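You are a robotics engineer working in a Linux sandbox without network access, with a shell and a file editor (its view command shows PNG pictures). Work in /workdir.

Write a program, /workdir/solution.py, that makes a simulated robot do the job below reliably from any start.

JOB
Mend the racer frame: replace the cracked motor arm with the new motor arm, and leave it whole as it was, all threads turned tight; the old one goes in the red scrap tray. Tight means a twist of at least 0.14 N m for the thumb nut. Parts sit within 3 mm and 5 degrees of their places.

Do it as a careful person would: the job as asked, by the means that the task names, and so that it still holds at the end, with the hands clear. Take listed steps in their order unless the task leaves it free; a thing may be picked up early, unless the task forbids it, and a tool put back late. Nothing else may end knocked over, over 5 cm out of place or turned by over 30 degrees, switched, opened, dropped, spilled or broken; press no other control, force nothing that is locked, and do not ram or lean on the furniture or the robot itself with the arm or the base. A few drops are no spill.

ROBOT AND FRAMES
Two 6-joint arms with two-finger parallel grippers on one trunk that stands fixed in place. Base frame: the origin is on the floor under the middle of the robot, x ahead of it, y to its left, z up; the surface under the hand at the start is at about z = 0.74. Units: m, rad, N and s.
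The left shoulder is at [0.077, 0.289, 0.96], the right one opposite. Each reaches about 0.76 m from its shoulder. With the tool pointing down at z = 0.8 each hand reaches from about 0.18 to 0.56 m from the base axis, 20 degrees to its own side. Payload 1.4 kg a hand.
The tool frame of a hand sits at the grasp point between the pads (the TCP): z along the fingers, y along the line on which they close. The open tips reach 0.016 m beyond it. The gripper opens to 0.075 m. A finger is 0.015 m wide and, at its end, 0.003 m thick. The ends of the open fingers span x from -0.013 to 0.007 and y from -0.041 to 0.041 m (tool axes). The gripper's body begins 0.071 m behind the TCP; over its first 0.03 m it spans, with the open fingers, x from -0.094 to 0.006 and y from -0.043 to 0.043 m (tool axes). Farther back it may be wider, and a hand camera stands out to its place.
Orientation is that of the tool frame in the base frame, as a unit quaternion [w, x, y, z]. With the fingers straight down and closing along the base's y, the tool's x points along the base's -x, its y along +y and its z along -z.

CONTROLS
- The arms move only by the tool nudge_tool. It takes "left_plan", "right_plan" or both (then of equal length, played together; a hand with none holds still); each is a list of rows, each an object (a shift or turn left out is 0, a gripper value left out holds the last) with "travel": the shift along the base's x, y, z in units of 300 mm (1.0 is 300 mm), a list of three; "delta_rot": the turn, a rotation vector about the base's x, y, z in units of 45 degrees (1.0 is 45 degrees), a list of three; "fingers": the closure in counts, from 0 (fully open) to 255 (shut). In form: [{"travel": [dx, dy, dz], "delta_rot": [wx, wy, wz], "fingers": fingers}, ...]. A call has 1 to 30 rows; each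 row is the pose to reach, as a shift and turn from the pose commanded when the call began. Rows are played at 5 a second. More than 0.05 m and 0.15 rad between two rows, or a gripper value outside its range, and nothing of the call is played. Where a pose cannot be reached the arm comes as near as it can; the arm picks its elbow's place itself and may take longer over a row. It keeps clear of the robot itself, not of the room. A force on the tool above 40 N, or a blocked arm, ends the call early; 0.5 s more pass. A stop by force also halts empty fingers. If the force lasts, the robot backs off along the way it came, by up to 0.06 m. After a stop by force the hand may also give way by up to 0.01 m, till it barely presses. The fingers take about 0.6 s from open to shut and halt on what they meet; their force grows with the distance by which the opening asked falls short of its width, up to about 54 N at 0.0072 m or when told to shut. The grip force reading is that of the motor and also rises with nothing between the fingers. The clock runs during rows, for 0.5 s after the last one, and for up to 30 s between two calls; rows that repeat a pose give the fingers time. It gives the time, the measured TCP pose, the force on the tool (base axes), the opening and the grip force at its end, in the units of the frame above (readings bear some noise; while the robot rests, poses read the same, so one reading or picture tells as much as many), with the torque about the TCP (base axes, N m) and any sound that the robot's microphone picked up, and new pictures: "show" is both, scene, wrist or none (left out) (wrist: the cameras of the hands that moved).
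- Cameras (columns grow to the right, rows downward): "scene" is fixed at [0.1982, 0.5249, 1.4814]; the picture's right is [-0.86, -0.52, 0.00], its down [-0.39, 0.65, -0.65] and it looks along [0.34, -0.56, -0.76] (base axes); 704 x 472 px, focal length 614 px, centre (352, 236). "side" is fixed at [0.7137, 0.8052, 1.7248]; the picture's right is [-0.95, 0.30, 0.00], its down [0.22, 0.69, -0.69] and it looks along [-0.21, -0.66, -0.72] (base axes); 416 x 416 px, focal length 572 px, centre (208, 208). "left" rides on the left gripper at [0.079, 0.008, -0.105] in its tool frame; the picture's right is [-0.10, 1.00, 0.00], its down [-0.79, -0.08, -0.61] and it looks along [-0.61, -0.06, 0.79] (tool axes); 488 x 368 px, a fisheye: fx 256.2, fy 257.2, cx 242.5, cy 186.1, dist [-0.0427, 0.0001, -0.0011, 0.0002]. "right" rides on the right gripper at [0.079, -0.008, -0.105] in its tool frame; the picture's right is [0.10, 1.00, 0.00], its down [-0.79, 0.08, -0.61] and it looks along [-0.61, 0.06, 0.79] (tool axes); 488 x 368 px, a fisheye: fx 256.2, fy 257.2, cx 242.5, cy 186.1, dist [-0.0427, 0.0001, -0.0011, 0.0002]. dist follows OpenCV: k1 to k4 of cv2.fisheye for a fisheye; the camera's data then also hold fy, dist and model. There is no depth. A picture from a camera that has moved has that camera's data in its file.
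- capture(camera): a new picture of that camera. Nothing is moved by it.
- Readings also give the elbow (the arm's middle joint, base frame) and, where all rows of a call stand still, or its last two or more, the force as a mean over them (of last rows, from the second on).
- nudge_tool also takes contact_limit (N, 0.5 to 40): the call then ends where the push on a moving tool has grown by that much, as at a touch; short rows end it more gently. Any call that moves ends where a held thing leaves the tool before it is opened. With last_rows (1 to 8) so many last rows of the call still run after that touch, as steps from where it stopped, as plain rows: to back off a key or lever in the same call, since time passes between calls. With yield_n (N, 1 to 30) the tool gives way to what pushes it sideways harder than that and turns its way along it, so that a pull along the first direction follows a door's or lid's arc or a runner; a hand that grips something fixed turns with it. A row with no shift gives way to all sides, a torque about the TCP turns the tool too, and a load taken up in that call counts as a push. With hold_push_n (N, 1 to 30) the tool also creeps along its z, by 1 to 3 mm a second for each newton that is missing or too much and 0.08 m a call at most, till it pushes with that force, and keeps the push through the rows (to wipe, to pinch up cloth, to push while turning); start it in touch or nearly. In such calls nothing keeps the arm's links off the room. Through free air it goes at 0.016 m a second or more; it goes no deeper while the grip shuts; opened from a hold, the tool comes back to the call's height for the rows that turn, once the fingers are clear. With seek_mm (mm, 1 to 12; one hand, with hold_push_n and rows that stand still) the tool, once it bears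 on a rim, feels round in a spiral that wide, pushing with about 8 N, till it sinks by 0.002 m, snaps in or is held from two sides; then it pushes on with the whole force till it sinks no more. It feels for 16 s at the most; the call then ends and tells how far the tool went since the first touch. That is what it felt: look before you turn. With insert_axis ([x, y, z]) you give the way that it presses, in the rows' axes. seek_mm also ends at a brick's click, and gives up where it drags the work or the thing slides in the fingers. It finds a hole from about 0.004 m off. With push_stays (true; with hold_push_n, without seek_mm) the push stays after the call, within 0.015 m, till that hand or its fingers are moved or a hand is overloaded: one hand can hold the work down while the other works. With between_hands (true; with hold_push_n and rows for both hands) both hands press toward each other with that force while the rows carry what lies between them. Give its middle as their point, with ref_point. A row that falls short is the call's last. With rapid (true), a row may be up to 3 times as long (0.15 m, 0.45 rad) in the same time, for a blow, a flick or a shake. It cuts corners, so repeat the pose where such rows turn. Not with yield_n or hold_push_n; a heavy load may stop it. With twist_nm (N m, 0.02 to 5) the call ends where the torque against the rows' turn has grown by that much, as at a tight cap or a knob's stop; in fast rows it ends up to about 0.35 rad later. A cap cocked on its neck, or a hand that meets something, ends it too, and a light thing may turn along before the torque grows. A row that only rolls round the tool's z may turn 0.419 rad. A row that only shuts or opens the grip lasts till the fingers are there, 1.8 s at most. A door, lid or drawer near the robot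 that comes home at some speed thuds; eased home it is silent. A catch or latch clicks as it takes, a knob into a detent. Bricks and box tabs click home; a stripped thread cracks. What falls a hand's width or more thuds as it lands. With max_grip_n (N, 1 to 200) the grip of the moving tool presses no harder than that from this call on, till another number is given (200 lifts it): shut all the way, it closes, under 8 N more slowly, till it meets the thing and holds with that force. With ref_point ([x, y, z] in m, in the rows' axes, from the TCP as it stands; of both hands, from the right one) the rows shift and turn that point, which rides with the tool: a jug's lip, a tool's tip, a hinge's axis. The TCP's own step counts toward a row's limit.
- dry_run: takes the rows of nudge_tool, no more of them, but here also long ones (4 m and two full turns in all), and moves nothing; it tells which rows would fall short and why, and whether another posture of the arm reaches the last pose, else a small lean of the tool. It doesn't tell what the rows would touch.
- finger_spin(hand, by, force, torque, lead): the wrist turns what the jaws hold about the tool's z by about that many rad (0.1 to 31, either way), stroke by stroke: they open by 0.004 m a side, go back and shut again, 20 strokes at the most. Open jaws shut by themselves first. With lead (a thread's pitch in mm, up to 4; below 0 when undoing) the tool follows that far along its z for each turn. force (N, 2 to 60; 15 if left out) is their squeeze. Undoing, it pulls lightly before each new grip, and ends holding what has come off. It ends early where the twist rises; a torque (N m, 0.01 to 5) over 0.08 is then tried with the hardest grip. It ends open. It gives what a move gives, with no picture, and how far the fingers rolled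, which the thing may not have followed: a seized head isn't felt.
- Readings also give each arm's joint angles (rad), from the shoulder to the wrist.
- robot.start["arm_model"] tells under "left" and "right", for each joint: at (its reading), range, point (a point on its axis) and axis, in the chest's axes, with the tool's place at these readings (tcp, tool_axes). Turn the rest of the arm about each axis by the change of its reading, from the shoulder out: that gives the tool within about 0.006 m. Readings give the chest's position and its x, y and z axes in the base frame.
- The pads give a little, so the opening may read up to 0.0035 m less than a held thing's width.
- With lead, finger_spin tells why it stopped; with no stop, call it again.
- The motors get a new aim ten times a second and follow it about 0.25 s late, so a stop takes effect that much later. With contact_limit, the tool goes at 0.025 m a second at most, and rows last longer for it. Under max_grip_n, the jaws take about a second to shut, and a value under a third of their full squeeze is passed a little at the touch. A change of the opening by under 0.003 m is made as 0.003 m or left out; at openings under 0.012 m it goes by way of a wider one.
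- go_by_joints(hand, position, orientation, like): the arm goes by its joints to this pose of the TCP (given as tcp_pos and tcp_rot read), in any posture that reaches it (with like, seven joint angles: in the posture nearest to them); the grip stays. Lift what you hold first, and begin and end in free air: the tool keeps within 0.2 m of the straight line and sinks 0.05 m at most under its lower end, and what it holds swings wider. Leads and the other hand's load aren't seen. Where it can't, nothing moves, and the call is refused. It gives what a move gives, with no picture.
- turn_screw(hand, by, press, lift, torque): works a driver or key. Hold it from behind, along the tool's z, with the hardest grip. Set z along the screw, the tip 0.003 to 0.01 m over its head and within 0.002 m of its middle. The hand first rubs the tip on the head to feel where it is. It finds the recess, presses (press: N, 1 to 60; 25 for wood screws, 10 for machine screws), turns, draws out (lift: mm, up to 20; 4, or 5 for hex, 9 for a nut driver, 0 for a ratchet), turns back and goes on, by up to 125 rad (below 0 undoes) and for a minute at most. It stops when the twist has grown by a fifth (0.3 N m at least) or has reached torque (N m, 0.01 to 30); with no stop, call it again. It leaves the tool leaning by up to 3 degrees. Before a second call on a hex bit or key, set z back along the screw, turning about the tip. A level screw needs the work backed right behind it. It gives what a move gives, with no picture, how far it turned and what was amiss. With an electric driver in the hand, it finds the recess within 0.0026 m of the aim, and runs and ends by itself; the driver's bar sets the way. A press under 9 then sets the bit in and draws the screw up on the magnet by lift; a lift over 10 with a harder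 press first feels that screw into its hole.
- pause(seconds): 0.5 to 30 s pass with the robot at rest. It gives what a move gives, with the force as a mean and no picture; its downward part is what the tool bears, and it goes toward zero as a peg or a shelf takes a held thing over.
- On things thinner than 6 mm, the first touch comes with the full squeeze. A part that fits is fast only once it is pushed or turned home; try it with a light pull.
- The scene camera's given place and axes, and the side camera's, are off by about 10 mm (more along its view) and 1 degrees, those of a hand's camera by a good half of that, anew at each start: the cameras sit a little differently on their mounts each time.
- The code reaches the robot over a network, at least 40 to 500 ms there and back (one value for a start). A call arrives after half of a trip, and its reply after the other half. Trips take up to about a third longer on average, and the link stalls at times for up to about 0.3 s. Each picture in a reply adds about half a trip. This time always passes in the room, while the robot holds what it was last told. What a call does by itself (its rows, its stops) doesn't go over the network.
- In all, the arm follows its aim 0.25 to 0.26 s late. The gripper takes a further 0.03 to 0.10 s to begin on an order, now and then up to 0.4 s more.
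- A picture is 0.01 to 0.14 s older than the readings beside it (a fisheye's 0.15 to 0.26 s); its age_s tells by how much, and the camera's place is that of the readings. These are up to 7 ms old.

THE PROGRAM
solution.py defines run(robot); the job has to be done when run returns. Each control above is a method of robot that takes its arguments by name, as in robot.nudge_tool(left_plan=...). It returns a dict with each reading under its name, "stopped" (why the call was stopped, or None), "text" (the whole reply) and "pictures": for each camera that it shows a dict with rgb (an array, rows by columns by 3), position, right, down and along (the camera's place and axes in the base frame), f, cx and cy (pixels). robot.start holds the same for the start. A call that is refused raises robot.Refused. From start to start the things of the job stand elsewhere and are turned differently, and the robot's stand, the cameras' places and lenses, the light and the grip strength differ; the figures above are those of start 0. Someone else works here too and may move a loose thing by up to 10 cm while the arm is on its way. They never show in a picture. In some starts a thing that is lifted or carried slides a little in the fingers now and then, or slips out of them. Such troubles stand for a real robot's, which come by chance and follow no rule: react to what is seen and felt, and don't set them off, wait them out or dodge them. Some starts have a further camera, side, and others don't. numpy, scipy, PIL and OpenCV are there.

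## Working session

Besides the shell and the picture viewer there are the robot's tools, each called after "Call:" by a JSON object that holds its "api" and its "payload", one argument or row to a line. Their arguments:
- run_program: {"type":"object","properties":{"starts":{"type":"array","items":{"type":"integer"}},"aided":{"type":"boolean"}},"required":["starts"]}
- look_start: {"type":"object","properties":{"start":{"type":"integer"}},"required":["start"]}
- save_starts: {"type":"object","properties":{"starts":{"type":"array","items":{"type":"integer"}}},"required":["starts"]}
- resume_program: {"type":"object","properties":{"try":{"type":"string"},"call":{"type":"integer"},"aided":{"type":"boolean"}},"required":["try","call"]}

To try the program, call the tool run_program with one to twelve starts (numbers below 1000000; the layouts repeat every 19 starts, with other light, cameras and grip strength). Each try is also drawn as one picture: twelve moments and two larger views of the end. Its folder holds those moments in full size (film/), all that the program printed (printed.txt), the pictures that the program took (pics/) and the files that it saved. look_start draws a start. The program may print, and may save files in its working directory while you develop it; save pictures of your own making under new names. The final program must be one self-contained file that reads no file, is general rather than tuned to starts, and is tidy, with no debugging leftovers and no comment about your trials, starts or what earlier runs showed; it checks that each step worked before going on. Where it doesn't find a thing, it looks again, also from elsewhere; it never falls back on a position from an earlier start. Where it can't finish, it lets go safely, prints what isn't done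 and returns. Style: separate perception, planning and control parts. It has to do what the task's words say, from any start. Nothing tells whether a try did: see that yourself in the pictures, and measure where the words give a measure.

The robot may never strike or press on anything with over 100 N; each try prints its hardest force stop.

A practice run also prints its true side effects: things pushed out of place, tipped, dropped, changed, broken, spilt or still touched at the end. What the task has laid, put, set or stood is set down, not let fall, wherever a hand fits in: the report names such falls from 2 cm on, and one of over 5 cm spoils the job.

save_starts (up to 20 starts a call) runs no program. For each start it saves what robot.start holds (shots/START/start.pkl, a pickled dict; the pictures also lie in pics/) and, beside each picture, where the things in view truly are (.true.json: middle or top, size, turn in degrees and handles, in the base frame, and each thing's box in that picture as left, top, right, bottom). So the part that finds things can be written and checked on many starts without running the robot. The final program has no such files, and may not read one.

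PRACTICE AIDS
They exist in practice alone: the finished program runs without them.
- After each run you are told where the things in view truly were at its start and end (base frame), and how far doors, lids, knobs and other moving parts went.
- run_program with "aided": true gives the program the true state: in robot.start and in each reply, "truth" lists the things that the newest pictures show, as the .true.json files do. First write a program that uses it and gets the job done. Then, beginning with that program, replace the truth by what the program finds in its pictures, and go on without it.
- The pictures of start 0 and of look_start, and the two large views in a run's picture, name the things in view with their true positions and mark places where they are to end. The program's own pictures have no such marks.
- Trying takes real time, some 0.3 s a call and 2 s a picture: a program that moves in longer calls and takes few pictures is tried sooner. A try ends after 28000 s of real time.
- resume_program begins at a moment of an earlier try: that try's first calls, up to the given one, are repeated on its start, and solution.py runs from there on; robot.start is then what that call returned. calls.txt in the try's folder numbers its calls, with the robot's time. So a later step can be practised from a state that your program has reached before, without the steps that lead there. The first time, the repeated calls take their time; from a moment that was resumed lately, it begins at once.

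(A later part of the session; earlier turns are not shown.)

```bash
cd /workdir/dev; cat bench.py plan.py
```

```text
WIDE, NEAR = (10, 8, 6, 4, 2.5, 1.5), (6, 4, 2.5, 1.5)


def borne_out(counts, share=0.55, least=12):
    """Whether enough of the expected edges were found in a picture."""
    return counts[0] >= max(least, share * counts[1])


class Bench:
    """What is known about the things on the table, and the ways to measure them in pictures."""

    def __init__(self, start):
        belief = self.belief = Belief()
        self.arms = {side: Arm(belief, start, side) for side in ("left", "right")}
        self.views = {name: View(picture) for name, picture in start["pictures"].items()}
        self.fixed_cameras = [name for name in self.views if name not in self.arms]
        self.cameras = {name: self.arms[name].camera if name in self.arms else
                        Body(belief, frame=view.reported, covariance=spread(12, 1.2)) for name, view in self.views.items()}
        self.tables = {name: table_look(view, view.reported) for name, view in self.views.items()}
        self.table = Body(belief, TABLE_SHAPE, flat_pose(0, 0, TABLE_HEIGHT))
        self.jig, self.body = Body(belief, JIG_SHAPE), Body(belief, BODY_SHAPE)
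        self.fitted = [Part(belief, ARM) for _ in ARM_SEATS]
        self.nuts = [Part(belief, NUT) for _ in NUT_SEATS]
        self.plate, self.spare, self.tray = Part(belief, PLATE), Part(belief, ARM), Part(belief, TRAY)
        self.parts = [*self.fitted, *self.nuts, self.plate, self.spare, self.tray]
        for arm in self.arms.values():
            self.calibrate(arm)

    def calibrate(self, arm):
        """Measure how a hand's camera sits on its mount, from the fingers' outline."""
        view, camera = self.views[arm.side], arm.camera
        arm.fingers.shape = finger_shapes(arm.opening, True)
        backdrop = Body(self.belief, BACKDROP_SHAPE, np.eye(4), camera)
        frames = np.array([inverse(camera.state), np.eye(4)])
        outline = Outline(view, [arm.fingers.shape, backdrop.shape], frames)
        span = np.arange(-16, 16.1) * MM
        shifts = np.stack(np.meshgrid(span, span, span[::4]), -1).reshape(-1, 3)
        support = outline.support(view.project(outline.seen(frames)[:, None] - shifts)).mean(0)
        change = np.zeros(len(self.belief.doubt))
        change[camera.span][:3] = shifts[(support - 0.003 * (shifts ** 2).sum(1) / (6 * MM) ** 2).argmax()]
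        self.belief.fit(view, camera, [arm.fingers, backdrop], (4, 3, 2.5, 1.5), change)

    @property
    def things(self):
        return [thing for thing in (self.table, self.jig, self.body, *self.parts) if thing.placed]

    @property
    def racer(self):
        return [thing for thing in self.things if thing is self.jig or thing.parent in (self.jig, self.body)]

    def load_of(self, name):
        """The part in the hand that carries this camera, if there is one."""
        return next((part for part in self.parts if name in self.arms and part.parent is self.arms[name]), None)

    def covers(self, name):
        if name not in self.arms:
            return []
        self.arms[name].fingers.shape = finger_shapes(self.arms[name].opening)
        return [self.arms[name].fingers]

    def overhead(self, name):
        load = [self.load_of(name)] if self.load_of(name) else []
        return Overhead(self.views[name], self.cameras[name].world, self.tables[name], self.covers(name) + load)

    def fit(self, name, reaches, target=None, change=None):
        """Measure the racer, a target and what the hand holds in a camera's newest picture."""
        measured = [*self.racer, target, self.load_of(name)]
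        for part in self.parts:
            if part.parent is self.body and part.kind is not NUT:
                part.loosen(flat_spread(0.1, 0.2), part.holes().mean(0))
        self.body.loosen(flat_spread(0.1, 0.1))
        return self.belief.fit(self.views[name], self.cameras[name], self.things + self.covers(name), reaches, change,
                               [thing for thing in self.things if thing not in measured])

    def find_racer(self, name):
        """Search a picture for the whole racer. Gives whether it was found."""
        score, frame = self.overhead(name).locate(RACER_MARKS, WORK_AREA, np.arange(-90, 90, 5) * DEG)
        self.jig.put(frame, flat_spread(40, 6))
        self.body.put(np.eye(4), flat_spread(0.5, 0.4), self.jig)
        for part, seat in zip(self.fitted, ARM_SEATS):
            part.put(seat, flat_spread(0.4, 0.5), self.body)
        self.plate.put(PLATE_SEAT, flat_spread(0.4, 0.3), self.body)
        for nut, seat in zip(self.nuts, NUT_SEATS):
            nut.put(seat, spread(0.2, 0), self.body)
        return self.register(name)

    def register(self, name):
        """Bring a picture in line with the racer, which may show well away from where it is expected."""
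        centre, camera = self.jig.world, self.cameras[name]
        marks = {look: spots for look, spots in RACER_MARKS.items() if look != "green" or self.plate.parent is self.body}
        _, frame = self.overhead(name).locate(marks, centre[:2, 3] + [[-0.11], [0.11]], yaw_of(centre) + np.arange(-15, 16, 3) * DEG)
        memory = self.belief.remember()
        seen = self.fit(name, WIDE, change=self.belief.explain(self.jig, camera, inverse(camera.world) @ frame))
        if not borne_out(sum(seen[thing] for thing in self.racer), least=60):
            self.belief.recall(memory)
            return False
        return True

    def find_cracked(self):
        """The fitted arm that bears the red tape, or None if no picture shows it clearly."""
        scores = np.zeros(len(self.fitted))
        for name in self.views:
            overhead = self.overhead(name)
            for k, part in enumerate(self.fitted):
                x, y, z = carry(part.world, (79 * MM, 0, 6 * MM))
                scores[k] = max(scores[k], overhead.layer("red", [x - CELL, x, x + CELL], [y - CELL, y, y + CELL], z - TABLE_HEIGHT, 0).mean())
        if scores.max() < 0.5 or np.sort(scores)[-2] > 0.25:
            return None
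        cracked = self.fitted[scores.argmax()]
        cracked.kind, cracked.shape = CRACKED, CRACKED.shape
        return cracked

    def observe(self, name, target=None, reaches=NEAR):
        """Update the estimate from a camera's newest picture. Gives whether the target shows where it is expected."""
        load, loose = self.load_of(name), target is not None and target not in self.racer
        if load:
            load.loosen(spread(0.1, 0.2), np.array(load.kind.spot) * MM)
        memory = self.belief.remember()
        if loose:
            target.loosen(flat_spread(0.7, 1), target.holes().mean(0))
        seen = self.fit(name, reaches, target)
        if loose and not borne_out(seen[target]):
            self.belief.recall(memory)
            self.fit(name, reaches)
        self.seen = seen
        return target is None or borne_out(seen[target] if loose else sum(seen[thing] for thing in self.racer))

    def search(self, name, part, rejected=(), area=WORK_AREA):
        """Search a picture for a part that lies on the table. Gives how well its marks fit, and its rough pose."""
        taken = [*rejected, *(other.world[:2, 3] for other in self.parts if other.placed and other is not part
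                              and other.kind.holes == part.kind.holes and other.kind is not TRAY)]
        yaws = np.arange(0, 360 / part.kind.symmetry, 5) * DEG if part.kind.symmetry else [0.0]

        def allowed(spots):
            return np.all([np.linalg.norm(spots - spot, axis=-1) > 15 * MM for spot in taken], axis=0)

        score, frame = self.overhead(name).locate(part.kind.marks, area, yaws, allowed)
        if part.kind.symmetry == 2 and abs(wrap(yaw_of(frame) - yaw_of(part.world))) > 90 * DEG:
            frame = frame @ flat_pose(0, 0, 0, math.pi)
        return score, frame

    def pinpoint(self, name, part, rough):
        """Measure a part that a close picture should show near a rough pose. Gives whether it is there."""
        _, frame = self.search(name, part, area=rough[:2, 3] + [[-0.035], [0.035]])
        part.put(frame, flat_spread(4, 5))
        part.placed = self.observe(name, part, WIDE)
        return part.placed

    def room(self, names, ignored):
        """Grid lines over the work area, and the distance from each crossing to what isn't bare table."""
        xs, ys = (np.arange(low, high, CELL) for low, high in WORK_AREA.T)
        bare = np.max([self.overhead(name).layer("table", xs, ys, 0, 0) for name in names], axis=0)
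        bare = np.pad(cv2.medianBlur(bare, 3)[1:-1, 1:-1] > 0.5, 1).astype(np.uint8)
        for part in self.parts:
            if part.placed and part is not ignored:
                for i, j in np.round((part.spine()[:, :2] - WORK_AREA[0]) / CELL).astype(int):
                    cv2.circle(bare, (int(j), int(i)), 3, 0, -1)
        return xs, ys, cv2.distanceTransform(bare, cv2.DIST_L2, 5) * CELL


TOOL_DOWN = np.diag([-1.0, 1.0, -1.0])
LEANS = np.array([10, 0, 20, -10, 30]) * DEG
FINGER_GAP = 9 * MM
JOINT_MARGIN = 0.06
# Corners of the gripper's body and of the hand's camera, in the tool's frame.
HAND_CORNERS = np.array([(x, y, -71) for x in (-94, -44, 6) for y in (-43, 0, 43)]
                        + [(79 + x, y, -105 + z) for x in (-20, 20) for y in (-28, 0, 28) for z in (-20, 20)]) * MM


def grip_pose(lean):
    """The tool's pose in a level frame at its fingertips; it leans so that the tips point away from the camera."""
    axes = turn((0, -lean, 0)) @ TOOL_DOWN
    position = -axes @ (-0.5 * MM, 0, 10 * MM)
    position[2] = (16 * math.cos(lean) + 5.5 * abs(math.sin(lean))) * MM
    return pose(position, axes)


def opening_for(part):
    return part.kind.width * MM + 2 * FINGER_GAP


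@dataclass
class Hold:
    """How an arm takes a part: the fingers' heading in the part's frame, and their lean."""

    arm: Arm
    part: Part
    heading: float
    lean: float

    @property
    def frame(self):
        return flat_pose(*np.array(self.part.kind.spot) * MM, self.heading)

    @property
    def tool(self):
        return self.frame @ grip_pose(self.lean)


@dataclass
class Sweep:
    """The headings between which a leaning hand can turn about a stud."""

    lean: float
    low: float
    high: float


class Planner:
    """Chooses holds, strokes and parking places that the arms reach without touching anything else."""

    def __init__(self, bench):
        self.bench = bench

    @staticmethod
    def ease(arm, tool, rise=0.015):
        """How far the joints stay from their limits at a tool pose and a little above it; negative if out of reach."""
        joints, reached = arm.joints_for(tool)
        if not reached:
            return -1.0
        above, reached = arm.joints_for(raised(tool, rise), joints)
        return min(map(arm.chain.margin, (joints, above))) - JOINT_MARGIN if reached else -1.0

    def fits(self, tool, part):
        """Whether the open hand stays clear of all things but the part."""
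        rings = np.array([finger_rings(opening_for(part), side, 0) for side in (-1, 1)])
        fingers = np.vstack([(rings[:, :-1] + share * np.diff(rings, axis=1)).reshape(-1, 3) for share in (0, 0.25, 0.5, 0.75)])
        points = carry(tool, np.vstack([fingers, HAND_CORNERS]))
        for thing in self.bench.things:
            if thing is not part and thing is not self.bench.table:
                local = carry(inverse(thing.world), points)
                if any((local @ solid.planes[:, :3].T + solid.planes[:, 3]).max(1).min() < -1 * MM for solid in thing.shape):
                    return False
        return points[len(fingers):, 2].min() > TABLE_HEIGHT + 10 * MM

    def rate(self, hold, frames):
        """How well a hold serves with its part at the best of some poses; negative if it doesn't."""
        rated = sorted(((self.ease(hold.arm, frame @ hold.tool), k) for k, frame in enumerate(frames)), reverse=True)
        return next((ease for ease, k in rated if ease > 0 and self.fits(frames[k] @ hold.tool, hold.part)), -1.0)

    def hold(self, part, arms, frame, goals=(), leans=LEANS):
        """The best hold for a part at a pose that also serves at one of the goals, or None."""
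        headings = (0, math.pi) if part.kind.symmetry else np.arange(-180, 180, 20) * DEG
        for arm in arms:
            best, best_worth = None, -math.inf
            for hold in (Hold(arm, part, heading, lean) for lean in leans for heading in headings):
                ease = self.rate(hold, [frame])
                if ease > 0 and len(goals):
                    ease = min(ease, self.rate(hold, goals))
                worth = min(ease, 0.25) - 0.2 * abs(hold.lean - LEANS[0]) - 0.02 * abs(wrap(yaw_of(frame) + hold.heading))
                if ease > 0 and worth > best_worth:
                    best, best_worth = hold, worth
            if best:
                return best
        return None

    def sweep(self, arm, seat):
        """The longest stroke about a stud, with no more lean than it takes."""
        headings = np.arange(-90, 91, 5) * DEG
        best = Sweep(0.0, 0.0, 0.0)
        for lean in np.arange(10, 31, 5) * DEG:
            tools = [flat_pose(*carry(seat, (0, 0, 7 * MM)), heading) @ grip_pose(lean) for heading in headings]
            steps = np.diff(np.r_[0, [self.ease(arm, tool, 0.006) > 0 for tool in tools], 0])
            for first, end in zip(np.flatnonzero(steps > 0), np.flatnonzero(steps < 0)):
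                if headings[end - 1] - headings[first] > best.high - best.low + 12 * DEG:
                    best = Sweep(lean, headings[first], headings[end - 1])
        return best

    def parking(self, hold, room, acceptable=lambda frame: True):
        """A pose on bare table, near the racer, at which a held part can be set down; None if there is none."""
        xs, ys, distances = room
        spots = np.stack(np.meshgrid(xs[::4], ys[::4], indexing="ij"), -1).reshape(-1, 2)
        spine = np.array([(x * MM, 0, 0) for x in hold.part.kind.spine])
        options = []
        for heading in np.arange(-90, 91, 30) * DEG:
            offsets = carry(flat_pose(0, 0, 0, heading - hold.heading), spine)[:, :2]
            cells = np.round((spots[:, None] + offsets - WORK_AREA[0]) / CELL).astype(int)
            free = distances[tuple(np.clip(cells, 0, np.array(distances.shape) - 1).T)].min(0)
            away = np.linalg.norm(spots + offsets.mean(0) - self.bench.jig.world[:2, 3], axis=1)
            costs = away - 4 * np.minimum(free, 0.055) + 0.03 * abs(heading)
            options += [(cost, *spot, heading) for cost, spot in zip(costs[free > 0.036], spots[free > 0.036])]
        for _, x, y, heading in sorted(options):
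            frame = flat_pose(x, y, TABLE_HEIGHT, heading - hold.heading)
            near = np.linalg.norm(frame[:2, 3] - hold.arm.chain.points[0, :2]) < 0.48
            if near and self.rate(hold, [frame]) > 0.12 and acceptable(frame):
                return frame
        return None
```

```bash
cd /workdir/dev; cat hand.py skills.py
```

```text
FULL_OPENING = 0.075
TRAVEL_HEIGHT = TABLE_HEIGHT + 0.08
# How far each joint's command must lead the joint before friction lets it follow, in rad.
DEAD_BAND = np.array([5, 15, 11, 12, 8, 7]) * 1e-3


class Setback(Exception):
    """Something went wrong that trying again may mend."""


def between(start, goal, step, angle=0.1):
    """Poses from one pose to another in steps that slow down at the end."""
    twist = twist_between(start, goal, start[:3, 3])
    count = max(1, math.ceil(max(np.linalg.norm(twist[:3]) / step, np.linalg.norm(twist[3:]) / angle)))
    shares = np.arange(1, count + 1) / count
    if count > 1:
        shares = np.r_[shares[:-1], 1 - 0.4 / count, 1 - 0.12 / count, 1]
    return [nudged(start, twist * share, start[:3, 3]) for share in shares]


class Hand:
    """Commands one arm, and keeps track of the pose that it was last told to take."""

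    def __init__(self, robot, bench, side):
        self.robot, self.bench, self.side, self.arm = robot, bench, side, bench.arms[side]
        self.reply, self.aim_joints, self.hold, self.resting = robot.start, self.arm.joints, None, False

    def _plan(self, rows):
        """Rows of joint angles and openings as the robot takes them, with long ones cut in pieces."""
        tool_at, last, plan = self.arm.chain.tool_at, self.aim_joints, []
        for joints, opening in rows:
            twist = twist_between(tool_at(last), tool_at(joints), tool_at(last)[:3, 3])
            count = max(1, math.ceil(max(np.linalg.norm(twist[:3]) / 0.046, np.linalg.norm(twist[3:]) / 0.147)))
            plan += [(last + (joints - last) * k / count, opening) for k in range(1, count + 1)]
            last = joints
        return plan

    def _row(self, joints, opening):
        aim = self.arm.chain.tool_at(self.aim_joints)
        twist = twist_between(aim, self.arm.chain.tool_at(joints), aim[:3, 3])
        row = {"travel": (twist[:3] / 0.3).tolist(), "delta_rot": (twist[3:] / (45 * DEG)).tolist()}
        if opening is not None:
            row["fingers"] = int(round(255 * (1 - min(1.0, opening / FULL_OPENING))))
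        return row

    def play(self, rows, show="wrist", **options):
        """Command a list of (joint angles, opening or None) rows, and take a picture at the end."""
        rows, self.resting = self._plan(rows), False
        while rows:
            batch, rows = rows[:30], rows[30:]
            self.reply = self.robot.nudge_tool(**{self.side + "_plan": [self._row(*row) for row in batch]},
                                               show="none" if rows else show, **options)
            self.arm.note(self.reply)
            self.aim_joints = self.arm.joints if self.reply["stopped"] else batch[-1][0]
            if self.side in self.reply.get("pictures", {}):
                self.bench.views[self.side] = View(self.reply["pictures"][self.side])
            if self.hold and self.arm.opening < 0.6 * self.hold.part.kind.width * MM:
                part, self.hold = self.hold.part, None
                part.attach(None)
                part.placed = False
                raise Setback(f"the {part.kind.name} slipped out of the fingers")
            if self.reply["stopped"]:
                raise Setback(f"the {self.side} arm was stopped: {self.reply['stopped']}")

    def rows_along(self, poses, opening=None):
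        """Rows through true tool poses, each joint led by its dead band in the way it is going."""
        rows, last = [], self.arm.joints
        for goal in poses:
            joints = self.arm.joints_for(goal, last)[0]
            rows.append((self.arm.chain.within(joints + DEAD_BAND * np.clip((joints - last) / 0.002, -1, 1)), opening))
            last = joints
        return rows + rows[-1:]

    def glide(self, goal, step=0.01, opening=None):
        self.play(self.rows_along(between(self.arm.world, goal, step), opening))

    def lowest(self, tool):
        """The height of the fingertips or of the lowest point of the load, at a tool pose."""
        points = [(0, 0, 0.016)]
        if self.hold:
            points += list(carry(inverse(self.arm.world), self.hold.part.spine()))
        return carry(tool, points)[:, 2].min()

    def above(self, tool):
        return raised(tool, max(0.0, TRAVEL_HEIGHT - self.lowest(tool)))

    def travel(self, goal, opening=None):
        """Go up to a safe height and across, the way the joints turn, to above a pose."""
        start, end = self.above(self.arm.world), self.above(goal)
        first, last = self.arm.joints_for(start, self.arm.joints)[0], self.arm.joints_for(end)[0]
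        count = math.ceil(np.abs(last - first).max() / 0.1) + 1
        shares = (1 - np.cos(np.arange(1, count) / count * math.pi)) / 4 + np.arange(1, count) / count / 2
        across = [self.above(self.arm.world_at(first + (last - first) * share)) for share in shares]
        rise = between(self.arm.world, start, 0.015)
        rows = self.rows_along(rise + across + [end])
        self.play([(joints, opening if k >= len(rise) else None) for k, (joints, _) in enumerate(rows)])

    def steer(self, goal):
        """One small correction toward a pose: each joint is pushed on by what it still lacks."""
        miss = self.arm.joints_for(goal, self.arm.joints)[0] - self.arm.joints
        way = np.sign(miss) * (np.abs(miss) > 0.0008)
        lead = self.aim_joints - self.arm.joints
        lead = np.where(way, way * np.clip(way * lead, 0.25 * DEAD_BAND, 3 * DEAD_BAND), 0.8 * lead)
        self.play([(self.arm.chain.within(self.arm.joints + lead + 0.85 * miss), None)] * 2)

    def open(self, opening):
        self.hold = None
        self.play([(self.aim_joints, opening)] * 4)

    def shut(self, force):
        self.play([(self.aim_joints, 0.0)] * 7, max_grip_n=force)


GRIP_FORCE = 40
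REST_PLACES = {"left": (0.26, 0.37), "right": (0.26, -0.37)}
LOOKOUTS = [(0.40, 0.12), (0.36, 0.36), (0.26, 0.2), (0.40, -0.15), (0.28, -0.3)]
LOOKOUT_HEIGHT = TABLE_HEIGHT + 0.16


def offsets(frame, goal, points):
    """How far some points of a frame lie from their goals: sideways at the worst, and upward on average."""
    gaps = carry(frame, points) - carry(goal, points)
    return np.linalg.norm(gaps[:, :2], axis=1).max(), gaps[:, 2].mean()


class Handler:
    """Finds parts, picks them up, and sets them down or fits them, under the eye of the hand's camera."""

    def __init__(self, robot):
        self.robot, self.bench = robot, Bench(robot.start)
        self.planner = Planner(self.bench)
        self.hands = {side: Hand(robot, self.bench, side) for side in self.bench.arms}

    def refresh(self):
        for name in self.bench.fixed_cameras:
            self.bench.views[name] = View(self.robot.capture(camera=name)["pictures"][name])

    def rest(self, hand):
        if not hand.resting:
            hand.travel(pose((*REST_PLACES[hand.side], LOOKOUT_HEIGHT)) @ grip_pose(LEANS[0]))
            hand.resting = True

    def engage(self, side):
        """The hand of this side, with the other one out of its way."""
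        for hand in self.hands.values():
            if hand.side != side:
                self.rest(hand)
        return self.hands[side]

    def holder(self):
        return next((hand for hand in self.hands.values() if hand.hold), None)

    def look_at(self, spot, height, target=None):
        """Bring a hand's camera over a spot. Gives the hand, and whether the target shows where it is expected."""
        hand = self.holder() or self.engage("left" if spot[1] > -0.03 else "right")
        x, y = spot[:2] - hand.arm.chain.points[0, :2]
        hand.travel(flat_pose(spot[0], spot[1], height, math.atan2(y, x)) @ grip_pose(20 * DEG))
        return hand, self.bench.observe(hand.side, target, WIDE)

    def seek(self, part, hand=None):
        """Find a part on the table: in the pictures at hand first, then from one lookout after another."""
        bench, rejected = self.bench, []
        lookouts = sorted(LOOKOUTS, key=lambda spot: np.linalg.norm(spot - part.world[:2, 3]))
        for lookout in [None, *lookouts]:
            part.placed = False
            if lookout:
                hand, _ = self.look_at(lookout, LOOKOUT_HEIGHT)
            self.refresh()
            names = bench.fixed_cameras + ([hand.side] if hand else [])
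            score, frame = max((bench.search(name, part, rejected) for name in names), key=lambda found: found[0])
            if score < 0.25:
                continue
            hand, _ = self.look_at(carry(frame, np.array(part.kind.spot) * MM), TRAVEL_HEIGHT)
            if bench.pinpoint(hand.side, part, frame):
                return
            rejected.append(frame[:2, 3])
        raise Setback(f"the {part.kind.name} is nowhere to be seen")

    def check(self, hand, part, reaches=NEAR):
        """Measure a part in the hand's newest picture; if it has gone from its place, find it and start over."""
        if self.bench.observe(hand.side, part, reaches):
            return
        if part.parent is None:
            self.seek(part, hand)
        else:
            self.bench.register(hand.side)
        raise Setback(f"the {part.kind.name} was not where it was expected")

    def align(self, hand, target, goal, gaps, sideways, vertical, tries=12):
        """Correct the tool toward goal() until gaps() are within tolerance. Gives whether they came to be."""
        for _ in range(tries):
            across, up = gaps()
            if across < sideways and abs(up) < vertical:
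                return True
            hand.steer(goal())
            self.check(hand, target)
        return False

    def close_in(self, hand, part, tool):
        """Bring the open fingers down around a part, to the tool pose that tool() gives."""
        def gaps(height):
            return offsets(hand.arm.world, raised(tool(), height), [(x, 0, 0.016) for x in (-0.02, 0.02)])

        clear = (part.kind.height - part.kind.spot[2] + 10) * MM
        hand.travel(tool(), opening_for(part))
        self.check(hand, part, WIDE)
        hand.glide(raised(tool(), clear))
        self.check(hand, part)
        self.align(hand, part, lambda: raised(tool(), clear), partial(gaps, clear), 2.5 * MM, 6 * MM)
        hand.glide(tool(), 0.005)
        self.check(hand, part)
        self.align(hand, part, tool, partial(gaps, 0), 1.3 * MM, 1.3 * MM, 8)
        across, up = gaps(0)
        if across > 3 * MM or abs(up) > 2.5 * MM:
            raise Setback(f"the fingers did not get around the {part.kind.name}")

    def take_hold(self, hand, hold):
        """Note that the shut fingers hold a part: centred between them and square to their pads."""
        part = hold.part
        if abs(hand.arm.opening - part.kind.width * MM) > 3 * MM:
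            hand.open(opening_for(part))
            raise Setback(f"the fingers did not shut on the {part.kind.name}")
        level = inverse(grip_pose(hold.lean)) 
        slip = twist_between(np.eye(4), grip_pose(hold.lean) @ inverse(hand.arm.world) @ part.world @ hold.frame, np.zeros(3))
        slip *= (1, 0, 1, 0, 1, 0)
        about = adjoint(hold.frame)
        part.put(level @ nudged(np.eye(4), slip, np.zeros(3)) @ inverse(hold.frame),
                 about @ spread((1, 0.3, 1), (0.7, 1.5, 0.5)) @ about.T, hand.arm)
        hand.hold = hold

    def lift(self, hand):
        """Draw the held part straight up, clear of any pins, and measure how it sits in the fingers."""
        hand.glide(raised(hand.arm.world, (hand.hold.part.kind.depth + 12) * MM), 0.003)
        self.bench.body.loosen(flat_spread(0.5, 0.5))
        self.bench.observe(hand.side)

    def pick(self, hold):
        hand, part = self.engage(hold.arm.side), hold.part
        self.close_in(hand, part, lambda: part.world @ hold.tool)
        hand.shut(GRIP_FORCE)
        self.take_hold(hand, hold)
        self.lift(hand)
        return hand

    def fetch(self, part, goals=(), leans=LEANS, sides=("left", "right")):
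        """Get a part into a hand so that it can be put at one of the goals, if need be by way of a better place."""
        if self.holder():
            return self.holder()
        if not part.placed:
            self.seek(part)
        arms = [self.bench.arms[side] for side in sides]
        hold = self.planner.hold(part, arms, part.world, goals, leans)
        if hold:
            return self.pick(hold)
        hold = self.planner.hold(part, self.bench.arms.values(), part.world)
        if not hold:
            raise Setback(f"the {part.kind.name} cannot be reached")
        self.park(self.pick(hold), lambda frame: self.planner.hold(part, arms, frame, goals, leans))
        return self.fetch(part, goals, leans, sides)

    def let_go(self, hand, frame, parent=None):
        """Open the fingers and rise. The part is then expected at a pose in the room, or in its parent."""
        part = hand.hold.part
        hand.open(opening_for(part))
        part.put(frame, flat_spread(3, 3) if parent is None else flat_spread(0.7, 0.7), parent)
        hand.glide(raised(hand.arm.world, (part.kind.height + 12) * MM), 0.006)
        self.check(hand, part, WIDE)

    def set_down(self, hand, place, target=None):
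        """Set the held part down on a level surface, at the pose that place() gives."""
        part = hand.hold.part

        def tool(height):
            return raised(place(), height) @ inverse(part.state)

        for move in (lambda: hand.travel(tool(0)), lambda: hand.glide(tool(0.012)), lambda: hand.glide(tool(0), 0.004)):
            move()
            self.check(hand, target, WIDE)
        for _ in range(5):
            if part.spine()[:, 2].mean() - place()[2, 3] < 1 * MM:
                break
            hand.steer(tool(-1 * MM))
            self.check(hand, target)
        self.let_go(hand, levelled(part.world, place()[2, 3]))

    def park(self, hand, acceptable=lambda frame: True):
        """Set the held part down on a bare spot of the table."""
        self.refresh()
        room = self.bench.room([hand.side, *self.bench.fixed_cameras], hand.hold.part)
        frame = self.planner.parking(hand.hold, room, acceptable)
        if frame is None:
            raise Setback(f"there is no room to set the {hand.hold.part.kind.name} down")
        self.set_down(hand, lambda: frame)

    def insert(self, hand, seat):
        """Lower the held part over its pins or studs, to the pose that seat() gives. Gives whether it went home."""
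        part, body = hand.hold.part, self.bench.body
        poised = (part.kind.depth + 2.5) * MM

        def tool(height):
            return raised(seat(), height) @ inverse(part.state)

        def gaps(height):
            return offsets(part.world, raised(seat(), height), part.holes())

        hand.travel(tool(0))
        self.check(hand, body, WIDE)
        for _ in range(6):
            hand.glide(tool(poised + 8 * MM), 0.008)
            self.check(hand, body)
            hand.glide(tool(poised), 0.003)
            self.check(hand, body)
            self.align(hand, body, partial(tool, poised), partial(gaps, poised), 0.65 * MM, 2.2 * MM)
            stalls, lowest = 0, math.inf
            while stalls < 4:
                across, up = gaps(0)
                if up < 0.7 * MM and across < (1.5 if part.kind.depth else 0.7) * MM:
                    return True
                stalls, lowest = 0 if up < lowest - 0.7 * MM else stalls + 1, min(up, lowest)
                hand.steer(tool(max(up - 3 * MM, -1 * MM)))
                self.check(hand, body)
        return False
```

```bash
cd /workdir/dev; cat job.py dbg.py dv.py all.py sv.py opt.py
```

```text
RUNNING_GRIP, TIGHTENING_GRIP, HARDEST_GRIP = 22, 45, 200
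TIGHT_TWIST, LEAST_TWIST = 0.26, 0.2


class NutDriver:
    """Works one thumb nut with the left hand's fingers, stroke by stroke about its stud."""

    def __init__(self, handler, nut, seat):
        self.handler, self.bench, self.nut, self.seat = handler, handler.bench, nut, seat
        self.hand = handler.hands["left"]
        self.sweep = handler.planner.sweep(self.hand.arm, self.bench.body.world @ seat)
        self.rise = (self.sweep.high - self.sweep.low) / (2 * math.pi) * THREAD_PITCH

    @property
    def height(self):
        """How far the nut stands above its seat."""
        return self.nut.state[2, 3] - self.seat[2, 3]

    def tool(self, heading, rise=0.0):
        return flat_pose(*carry(self.nut.world, np.array(NUT.spot) * MM + (0, 0, rise)), heading) @ grip_pose(self.sweep.lean)

    def arc(self, start, end, opening, rise=0.0):
        headings = np.linspace(start, end, math.ceil(abs(end - start) / 0.135) + 1)[1:]
        return self.hand.rows_along([self.tool(heading, rise) for heading in headings], opening)

    def stroke(self, start, end, force):
        """Shut the fingers and turn the nut from one heading to another."""
        self.hand.play([(self.hand.aim_joints, 0.0)] * 5 + self.arc(start, end, 0.0, -0.5 * MM), "none", max_grip_n=force)
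        if abs(self.hand.arm.opening - NUT.width * MM) > 3 * MM:
            raise Setback("the fingers did not shut on the thumb nut")
        height = np.clip(self.height + math.copysign(self.rise, end - start), 0, THREAD_LENGTH)
        self.nut.state = raised(self.nut.state, height - self.height)
        self.nut.loosen(spread((0.05, 0.05, 0.3), 0))

    def swing_back(self, start, end):
        """Open the fingers and turn them back for the next stroke."""
        opening = NUT.width * MM + 12 * MM
        self.hand.play([(self.hand.aim_joints, opening)] * 2 + self.arc(start, end, opening))
        self.bench.body.loosen(flat_spread(0.5, 0.5))
        self.handler.check(self.hand, self.nut)
        self.handler.align(self.hand, self.nut, partial(self.tool, end),
                           lambda: offsets(self.hand.arm.world, self.tool(end), [(0, 0, 0.016)]), 2 * MM, 2.2 * MM, 4)

    def comes_off(self, heading):
        """Pull lightly on the gripped nut. If it comes off its stud, the hand holds it from then on."""
        hand, before = self.hand, self.hand.arm.world
        hold = Hold(hand.arm, self.nut, heading - yaw_of(self.nut.world), self.sweep.lean)
        grasp = inverse(before) @ self.nut.world
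        hand.glide(raised(before, 9 * MM), 0.003)
        rise = hand.arm.world[2, 3] - before[2, 3]
        if rise < 3 * MM:
            hand.glide(before, 0.003)
            return False
        self.nut.put(grasp, spread(0, 0), hand.arm)
        self.handler.take_hold(hand, hold)
        return True

    def unscrew(self):
        low, high = self.sweep.low, self.sweep.high
        self.handler.engage("left")
        self.handler.close_in(self.hand, self.nut, partial(self.tool, low))
        for count in range(math.ceil(2 * THREAD_LENGTH / self.rise)):
            self.stroke(low, high, HARDEST_GRIP if self.height < THREAD_PITCH else GRIP_FORCE)
            if self.height > THREAD_LENGTH - THREAD_PITCH and self.comes_off(high):
                self.handler.lift(self.hand)
                return
            self.swing_back(high, low)
        raise Setback("the thumb nut does not come off")

    def start_on_thread(self):
        """Set the nut on its stud and turn it until a light pull no longer lifts it."""
        hand = self.handler.fetch(self.nut, leans=[self.sweep.lean], sides=["left"])
        for _ in range(5):
            spin = flat_pose(0, 0, THREAD_LENGTH, self.sweep.high - hand.hold.heading - yaw_of(self.bench.body.world))
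            if self.handler.insert(hand, lambda: self.bench.body.world @ self.seat @ spin):
                hand.hold = None
                self.nut.put(self.seat @ spin, spread(0.2, 0), self.bench.body)
                self.stroke(self.sweep.high, self.sweep.low, RUNNING_GRIP)
                if not self.comes_off(self.sweep.low):
                    self.swing_back(self.sweep.low, self.sweep.high)
                    return
        raise Setback("the thumb nut does not take to its thread")

    def run_down(self):
        for _ in range(math.ceil(1.5 * THREAD_LENGTH / self.rise)):
            if self.height < 0.3 * MM:
                return
            self.stroke(self.sweep.high, self.sweep.low, RUNNING_GRIP)
            self.swing_back(self.sweep.low, self.sweep.high)
        raise Setback("the thumb nut does not run down its thread")

    def tighten(self):
        """Turn in short steps until the wrist feels the nut tight, or the fingers slip at a twist that is enough."""
        hand, headings = self.hand, np.arange(self.sweep.high, self.sweep.low, -12 * DEG)
        for _ in range(math.ceil(2 * THREAD_PITCH / self.rise)):
            hand.shut(TIGHTENING_GRIP)
            peak = 0.0
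            for start, end in zip(headings, headings[1:]):
                rows = self.arc(start, end, 0.0)
                hand.play(rows + rows[-1:], "none")
                twist = hand.reply["left_torque"][2]
                if twist > TIGHT_TWIST or peak > max(LEAST_TWIST, twist + 0.03):
                    hand.open(opening_for(self.nut))
                    return
                peak = max(peak, twist)
            self.swing_back(headings[-1], headings[0])
        raise Setback("the thumb nut does not get tight")

    def screw_on(self):
        self.handler.engage("left")
        if self.nut.parent is self.bench.body:
            self.handler.close_in(self.hand, self.nut, partial(self.tool, self.sweep.high))
        else:
            self.start_on_thread()
        self.run_down()
        self.tighten()
        self.hand.glide(raised(self.hand.arm.world, 0.025), 0.006)
        self.handler.check(self.hand, self.nut)


class Repair:
    """The job's steps. Each may be begun again after a setback, and takes up where things stand."""

    def __init__(self, robot):
        self.handler = Handler(robot)
        self.bench, self.cracked, self.seat = self.handler.bench, None, None

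    def steps(self):
        nuts = list(zip(self.bench.nuts, NUT_SEATS))
        return [("finding the racer and its cracked arm", self.survey),
                *(("taking a thumb nut off", partial(self.remove_nut, *nut)) for nut in nuts),
                ("taking the clamp plate off", self.remove_plate),
                ("putting the cracked arm in the scrap tray", self.scrap_cracked),
                ("fitting the new arm", lambda: self.fit(self.bench.spare, [self.seat])),
                ("putting the clamp plate back", lambda: self.fit(self.bench.plate, [PLATE_SEAT])),
                *(("screwing a thumb nut on", partial(self.refit_nut, *nut)) for nut in nuts),
                ("clearing the hands", self.clear)]

    def survey(self):
        bench = self.bench
        if not any(bench.find_racer(name) for name in [*bench.fixed_cameras, *bench.arms]):
            raise Setback("the racer is not in view")
        for name in bench.views:
            bench.register(name)
        self.cracked = bench.find_cracked()
        if not self.cracked:
            raise Setback("the cracked arm is not in view")
        self.seat = ARM_SEATS[bench.fitted.index(self.cracked)]
        for part in (bench.spare, bench.tray):
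            score, frame = max((bench.search(name, part) for name in bench.fixed_cameras), key=lambda found: found[0])
            if score > 0.35:
                part.put(frame, flat_spread(5, 5))

    def remove_nut(self, nut, seat):
        if nut.parent is self.bench.body:
            NutDriver(self.handler, nut, seat).unscrew()
        self.handler.park(self.handler.fetch(nut))

    def remove_plate(self):
        self.handler.park(self.handler.fetch(self.bench.plate))

    def scrap_cracked(self):
        handler, tray = self.handler, self.bench.tray
        if not tray.placed:
            handler.seek(tray)
        places = [flat_pose(0, 0, TRAY_FLOOR, yaw * DEG) @ flat_pose(-70 * MM, 0, 0) for yaw in (0, 180, 15, -15, 195, 165)]
        hand = handler.fetch(self.cracked, [tray.world @ place for place in places], sides=("right", "left"))
        place = max(places, key=lambda place: min(0.1, handler.planner.rate(hand.hold, [tray.world @ place])))
        handler.set_down(hand, lambda: tray.world @ place, tray)

    def fit(self, part, seats):
        body = self.bench.body
        hand = self.handler.fetch(part, [body.world @ seat for seat in seats])
        seat = seats[0]
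        if not self.handler.insert(hand, lambda: body.world @ seat):
            self.handler.park(hand)
            raise Setback(f"the {part.kind.name} did not go home")
        self.handler.let_go(hand, seat, body)

    def refit_nut(self, nut, seat):
        NutDriver(self.handler, nut, seat).screw_on()

    def clear(self):
        for hand in self.handler.hands.values():
            self.handler.rest(hand)


def run(robot):
    repair = Repair(robot)
    for name, step in repair.steps():
        for _ in range(6):
            try:
                step()
                break
            except Setback as setback:
                print(f"Setback in {name}: {setback}.")
        else:
            print(f"Not done: {name}.")
            return


LOG=open('dbg.txt','w',buffering=1)
def dp(*a): print(*a,file=LOG)
class Rec:
    def __init__(s,r): s._r=r; s.start=r.start; s.Refused=r.Refused; s.n=0; s.last=r.start; s.pics={}
    def __getattr__(s,name):
        if name.startswith('_'): raise AttributeError(name)
        def f(**kw):
            o=getattr(s._r,name)(**kw); s.n+=1
            if 'clock' in o or 'truth' in o: s.last=o
            s.pics.update(o.get('pictures',{}))
            if o.get('stopped'): dp('   [%d] STOPPED'%s.n,o['stopped'])
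            for l in o['text'].split('\n'):
                if l and not l.startswith(('left','right','chest','clock','taken')): dp('   [%d] >'%s.n,l[:300])
            return o
        return f
CENTRES={'motor arm':(69.5,0,17.5),'cracked motor arm':(69.5,0,17.5),'clamp plate':(0,0,10),'thumb nut':(0,0,8),'scrap tray':(0,0,14)}
def terr(R,part):
    c=carry(part.world,np.array(CENTRES[part.kind.name])*MM); T=[t for t in R.last.get('truth',[]) if t['name']==part.kind.name]
    if not T: return ''
    t=min(T,key=lambda t:np.linalg.norm(t['centre']-c))
    return ' | %s true %s y%.0f t%.0f err %s'%(part.kind.name[:5],(np.array(t['centre'])*1000-(0,0,740)).round().astype(int),t['yaw'],t.get('tilt',0),(c-t['centre'])/MM)
def instrument(R,rep):
    B=rep.bench; os.makedirs('snaps',exist_ok=True)
    def wrap_(cls,name,post):
        old=getattr(cls,name)
        def f(self,*a,**k):
            r=old(self,*a,**k); post(self,r,*a,**k); return r
        setattr(cls,name,f)
    def pre(cls,*ns):
        for name in ns:
            def mk(old,name):
                def f(self,*a,**k):
                    dp('[%d] -- %s'%(R.n,name)); return old(self,*a,**k)
                return f
            setattr(cls,name,mk(getattr(cls,name),name))
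    pre(Handler,'seek','close_in','take_hold','lift','let_go','set_down','park','insert','rest','look_at')
    pre(NutDriver,'start_on_thread','run_down','tighten')
    old_obs=Bench.observe
    def obs(self,name,target=None,reaches=NEAR):
        before=snap(rep); r=old_obs(self,name,target,reaches); load=self.load_of(name); A=self.arms[name]
        s='[%d] %s tip %s w%.1f F%s %s'%(R.n,'ok ' if r else 'BAD',fp(A.world@pose((0,0,0.016),TOOL_DOWN))[:4],A.opening/MM,np.array(R.last.get(name+'_force',[0])),sshow(self,self.seen))
        if load: s+=' held %s'%fp(inverse(self.body.world)@raised(load.world,0.74))+terr(R,load)
        elif isinstance(target,Part): s+=(' h %.2f'%(target.state[2,3]/MM-33) if target.kind is NUT and target.parent else '')+terr(R,target)
        dp(s)
        P=dict(R.pics[name]); P['rgb']=cv2.imencode('.png',np.asarray(P['rgb']))[1]
        pickle.dump((before,snap(rep),name,None if target is None else self.belief.nodes.index(target),reaches,P,R.last.get('truth')),open('snaps/%04d.pkl'%R.n,'wb'))
        return r
    Bench.observe=obs
    wrap_(Bench,'search',lambda s,r,name,part,*a,**k: dp('    search',name,part.kind.name,'%.2f'%r[0],fp(r[1])))
    wrap_(Bench,'register',lambda s,r,name: dp('    register',name,r))
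    wrap_(Planner,'hold',lambda s,r,*a,**k: dp('    hold',r and (r.arm.side,round(r.heading/DEG),round(r.lean/DEG))))
    wrap_(Planner,'sweep',lambda s,r,*a,**k: dp('    sweep',np.array([r.lean,r.low,r.high])/DEG))
    wrap_(Planner,'parking',lambda s,r,*a,**k: dp('    parking',None if r is None else fp(r)))
    wrap_(NutDriver,'comes_off',lambda s,r,*a: dp('[%d] comes_off'%R.n,r,R.last['left_force'],[(t['centre'],t.get('tilt')) for t in R.last.get('truth',[]) if t['name']=='racer body']))
    old_play=Hand.play
    def play(self,rows,show='wrist',**k):
        old_play(self,rows,show,**k)
        if show=='none': dp('[%d]     T %s F %s w%.1f g%.0f'%(R.n,self.reply[self.side+'_torque'],self.reply[self.side+'_force'],self.arm.opening/MM,self.reply[self.side+'_gripper_force']))
    Hand.play=play
def run(robot):
    R=Rec(robot); first=0; S=None
    if robot.start['clock']>1:
        cands=[pickle.load(open(f,'rb')) for f in sorted(glob.glob('/workdir/runs/*/step*.pkl'),reverse=True)]
        S=[c for c in cands if c['clock']==robot.start['clock'] and c['pos']==robot.start['left_tcp_pos']][0]
        R.start=pickle.load(open(S['start'],'rb')); first=S['k']; R.n=S['n']
    else: pickle.dump(robot.start,open('start.pkl','wb'))
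    R.pics.update(R.start['pictures'])
    rep=Repair(R); instrument(R,rep)
    if S: unsnap(rep,S['snap'])
    for k,(name,step) in list(enumerate(rep.steps()))[first:]:
        if k>=globals().get('STOP',99): return
        for attempt in range(globals().get('TRIES',6)):
            if R.n and 'clock' in R.last: pickle.dump(dict(k=k,n=R.n,clock=R.last['clock'],pos=R.last['left_tcp_pos'],snap=snap(rep),start=S['start'] if S else os.path.abspath('start.pkl')),open('step%04d.pkl'%R.n,'wb'))
            dp('[%d] ==== STEP %d %s'%(R.n,k,name))
            try:
                step(); break
            except Setback as e:
                dp('[%d] SETBACK'%R.n,e); print('[%d] step %d:'%(R.n,k),e)
        else:
            print('NOT DONE',name); return
    print('done',R.n)
import pickle,glob,json,time,sys,os
np.set_printoptions(linewidth=220,suppress=True,precision=1)
U=np.array([MM,MM,MM,DEG,DEG,DEG])
def draw(B,name,sc=2,view=None):
    view=view or B.views[name]; bodies=B.things+B.covers(name)
    back=inverse(B.cameras[name].world); fr=np.array([back@b.world for b in bodies]); ol=Outline(view,[b.shape for b in bodies],fr)
    im=cv2.resize((255*(view.rgb[:,:,::-1]/255)**0.8).astype(np.uint8),None,fx=sc,fy=sc,interpolation=cv2.INTER_CUBIC)
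    if len(ol.points):
        f,cl=ol.match(fr,1.5); g=ol.gaps(fr,f)[0]
        for p,gg,c in zip(view.project(ol.seen(fr)),g,cl):
            x,y=np.round((p+.5)*sc-.5).astype(int); im[max(y,0):y+1+(sc>1),max(x,0):x+1+(sc>1)]=(0,255,255) if abs(gg)<1 and c>.3 else (0,0,255)
    return im
def names(B):
    n={B.jig:'jig',B.body:'body',B.plate:'plate',B.spare:'new',B.tray:'tray',B.table:'table'}
    n.update({p:'crk' if p.kind is CRACKED else 'a%d'%k for k,p in enumerate(B.fitted)}); n.update({p:'n%d'%k for k,p in enumerate(B.nuts)})
    return n
def sshow(B,seen):
    n=names(B); r=sum(seen[t] for t in B.racer if t in seen)
    return 'racer %d/%d '%tuple(r)+' '.join('%s %d/%d'%(n[b],*c) for b,c in seen.items() if c[1] and b in n and n[b] not in ('jig','a0','a1','a3'))
def fp(fr): return np.r_[fr[:3,3]/MM-(0,0,740),yaw_of(fr)/DEG,tilt_of(fr)/DEG]
def snap(rep):
    B=rep.bench; nodes=B.belief.nodes; ix=lambda n: None if n is None else nodes.index(n); H=rep.handler.hands
    return dict(doubt=B.belief.doubt.copy(),nodes=[{k:(ix(v) if k=='parent' else v.name if k=='kind' else v) for k,v in n.__dict__.items() if k in ('state','parent','placed','kind','joints','read','opening')} for n in nodes],
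      hands={s:(h.aim_joints,h.resting,h.hold and (ix(h.hold.part),h.hold.heading,h.hold.lean)) for s,h in H.items()},cracked=ix(rep.cracked),seat=rep.seat)
def unsnap(rep,S):
    B=rep.bench; nodes=B.belief.nodes; B.belief.doubt=S['doubt'].copy(); K={k.name:k for k in (ARM,CRACKED,NUT,PLATE,TRAY)}
    for n,d in zip(nodes,S['nodes']):
        for k,v in d.items(): setattr(n,k,(None if v is None else nodes[v]) if k=='parent' else K[v] if k=='kind' else v)
        if 'kind' in d: n.shape=n.kind.shape
    for s,(aim,r,hold) in S['hands'].items():
        h=rep.handler.hands[s]; h.aim_joints,h.resting=aim,r; h.hold=hold and Hold(h.arm,nodes[hold[0]],*hold[1:])
    rep.cracked=None if S['cracked'] is None else nodes[S['cracked']]; rep.seat=S['seat']
for _f in ('geo','cam','kin','solids','shapes','belief','find','arm','bench','plan','hand','skills','job','dv'): exec(compile(open(f'/workdir/dev/{_f}.py').read(),_f+'.py','exec'))
from mont import mont
def shot(n):
    st=pickle.load(open(f'/workdir/shots/{n}/start.pkl','rb'))
    th=[t for f in glob.glob(f'/workdir/shots/{n}/pics/*.true.json') for t in json.load(open(f))['things']]
    b=[t for t in th if t['name']=='racer body'][0]; a=[t for t in th if t['name']=='motor arm' and t['centre'][2]<0.77][0]; tr=[t for t in th if t['name']=='scrap tray'][0]
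    return st,b,a,tr
class Fake:
    Refused=Exception
    def __init__(s,start): s.start=start
_reps={}
def state(run,n,after=True):
    d=glob.glob(f'/workdir/runs/{run}*')[0]
    if d not in _reps:
        f=d+'/start.pkl'
        if not os.path.exists(f): f=pickle.load(open(sorted(glob.glob(d+'/step*.pkl'))[0],'rb'))['start']
        _reps[d]=Repair(Fake(pickle.load(open(f,'rb'))))
    rep=_reps[d]; b,a,name,t,reaches,P,truth=pickle.load(open(d+'/snaps/%04d.pkl'%n,'rb'))
    unsnap(rep,a if after else b); P['rgb']=cv2.imdecode(P['rgb'],1); B=rep.bench; B.views[name]=View(P)
    return rep,B,name,(None if t is None else B.belief.nodes[t]),reaches,truth
exec(open('/workdir/dev/all.py').read())
ims=[]
for n in sys.argv[2:]:
    rep,B,name,*_=state(sys.argv[1],abs(int(n)),int(n)>0); im=draw(B,name,2 if len(sys.argv)<7 else 1); cv2.putText(im,n,(5,20),0,0.7,(255,255,255),2); ims.append(im)
c=2 if len(ims)<=4 else 3
while len(ims)%c and len(ims)>1: ims.append(ims[0]*0)
cv2.imwrite('/workdir/v/s.png',np.vstack([np.hstack(ims[i:i+c]) for i in range(0,len(ims),c)]))
TRIES=3
```

```bash
cd /workdir/runs; ls -d 013*; for d in 013*; do echo $d; wc -l $d/dbg.txt; grep -c BAD $d/dbg.txt; done; cut -c1-210 013_start3/dbg.txt | sed -n 1,110p
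```

```text
013_start3
013_start4
013_start7
013_start3
38 013_start3/dbg.txt
3
013_start4
161 013_start4/dbg.txt
3
013_start7
31 013_start7/dbg.txt
3
[0] ==== STEP 0 finding the racer and its cracked arm
    register scene True
    register scene True
    register right True
    register left True
    register side True
    search scene motor arm 0.94 [ 537.  414.    0. -110.    0.]
    search side motor arm 0.96 [ 534.  414.    0. -105.    0.]
    search scene scrap tray 0.99 [465. -96.   0.  90.   0.]
    search side scrap tray 0.98 [468. -96.   0.  90.   0.]
[0] ==== STEP 1 taking a thumb nut off
    sweep [ 10. -90.  90.]
[0] -- rest
[1] -- close_in
[2] BAD tip [429.9 155.   74.4 -90.5] w39.0 F[-2.3  0.5  0.7] racer 157/941 body 8/142 crk 4/62 n0 53/100 n1 21/80 plate 1/150 tray 0/39 h -0.04 | thumb true [428 150  41] y-90 t0 err [ 0.2  8.7 -0. ]
    register left False
[2] SETBACK the thumb nut was not where it was expected
[2] ==== STEP 1 taking a thumb nut off
    sweep [ 10. -90.  90.]
[2] -- rest
[2] -- close_in
[3] BAD tip [425.3 160.3  76.4 -89.7] w39.0 F[-1.   0.1 -0.7] racer 109/911 body 3/120 crk 1/66 n0 35/100 n1 32/79 plate 0/152 h -0.04 | thumb true [428 150  41] y-90 t0 err [ 0.2  8.7 -0. ]
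    register left True
[3] SETBACK the thumb nut was not where it was expected
[3] ==== STEP 1 taking a thumb nut off
    sweep [ 10. -90.  90.]
[3] -- rest
[3] -- close_in
[4] ok  tip [428.4 158.4  75.7 -89.8] w39.0 F[-0.6  1.2  0.1] racer 716/900 body 118/139 crk 44/61 n0 83/92 n1 54/72 plate 97/148 tray 0/3 h -0.01 | thumb true [428 150  41] y-90 t0 err [ 1.   6.8 -0. ]
[5] ok  tip [427.4 157.5  60.4 -90. ] w39.0 F[ 1.  -0.4  0.5] racer 680/836 body 90/112 crk 52/63 n0 78/82 n1 65/73 plate 95/142 h 0.02 | thumb true [428 150  41] y-90 t0 err [1.  6.7 0. ]
[6] ok  tip [426.3 158.   36.4 -90.1] w39.0 F[-0.9  0.7  0.8] racer 519/623 body 71/88 crk 10/12 n0 68/71 n1 69/74 plate 99/128 h 0.05 | thumb true [428 150  41] y-90 t0 err [1.  6.7 0.1]
[7] ok  tip [426.4 157.9  36.5 -90. ] w39.0 F[-1.7  0.6  0.6] racer 518/629 body 71/88 crk 12/13 n0 68/73 n1 65/74 plate 103/128 h 0.07 | thumb true [428 150  41] y-90 t0 err [1.  6.7 0.1]
[8] ok  tip [430.4 156.2  38.8 -90.1] w39.0 F[-2.4  0.9  0.4] racer 598/714 body 91/105 crk 20/20 n0 66/76 n1 66/73 plate 106/127 h 0.08 | thumb true [428 150  41] y-90 t0 err [1.  6.7 0.1]
[9] ok  tip [429.2 155.5  38.  -89.7] w39.0 F[1.4 0.1 0.3] racer 576/685 body 79/91 crk 18/20 n0 70/75 n1 67/72 plate 97/126 h 0.10 | thumb true [428 150  41] y-90 t0 err [1.  6.8 0.1]
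[10]     T [0.07, 0.15, -0.05] F [-0.1, 1.0, -0.1] w20.8 g58
[11] BAD tip [424.2 163.2  41.4 -88.3] w32.8 F[1.8 0.5 1.7] racer 135/674 body 1/93 crk 0/11 n0 29/61 n1 47/81 plate 1/131 h 0.63 | thumb true [429 150  41] y89 t0 err [0.1 6.9 0.6]
    register left False
[11] SETBACK the thumb nut was not where it was expected
```

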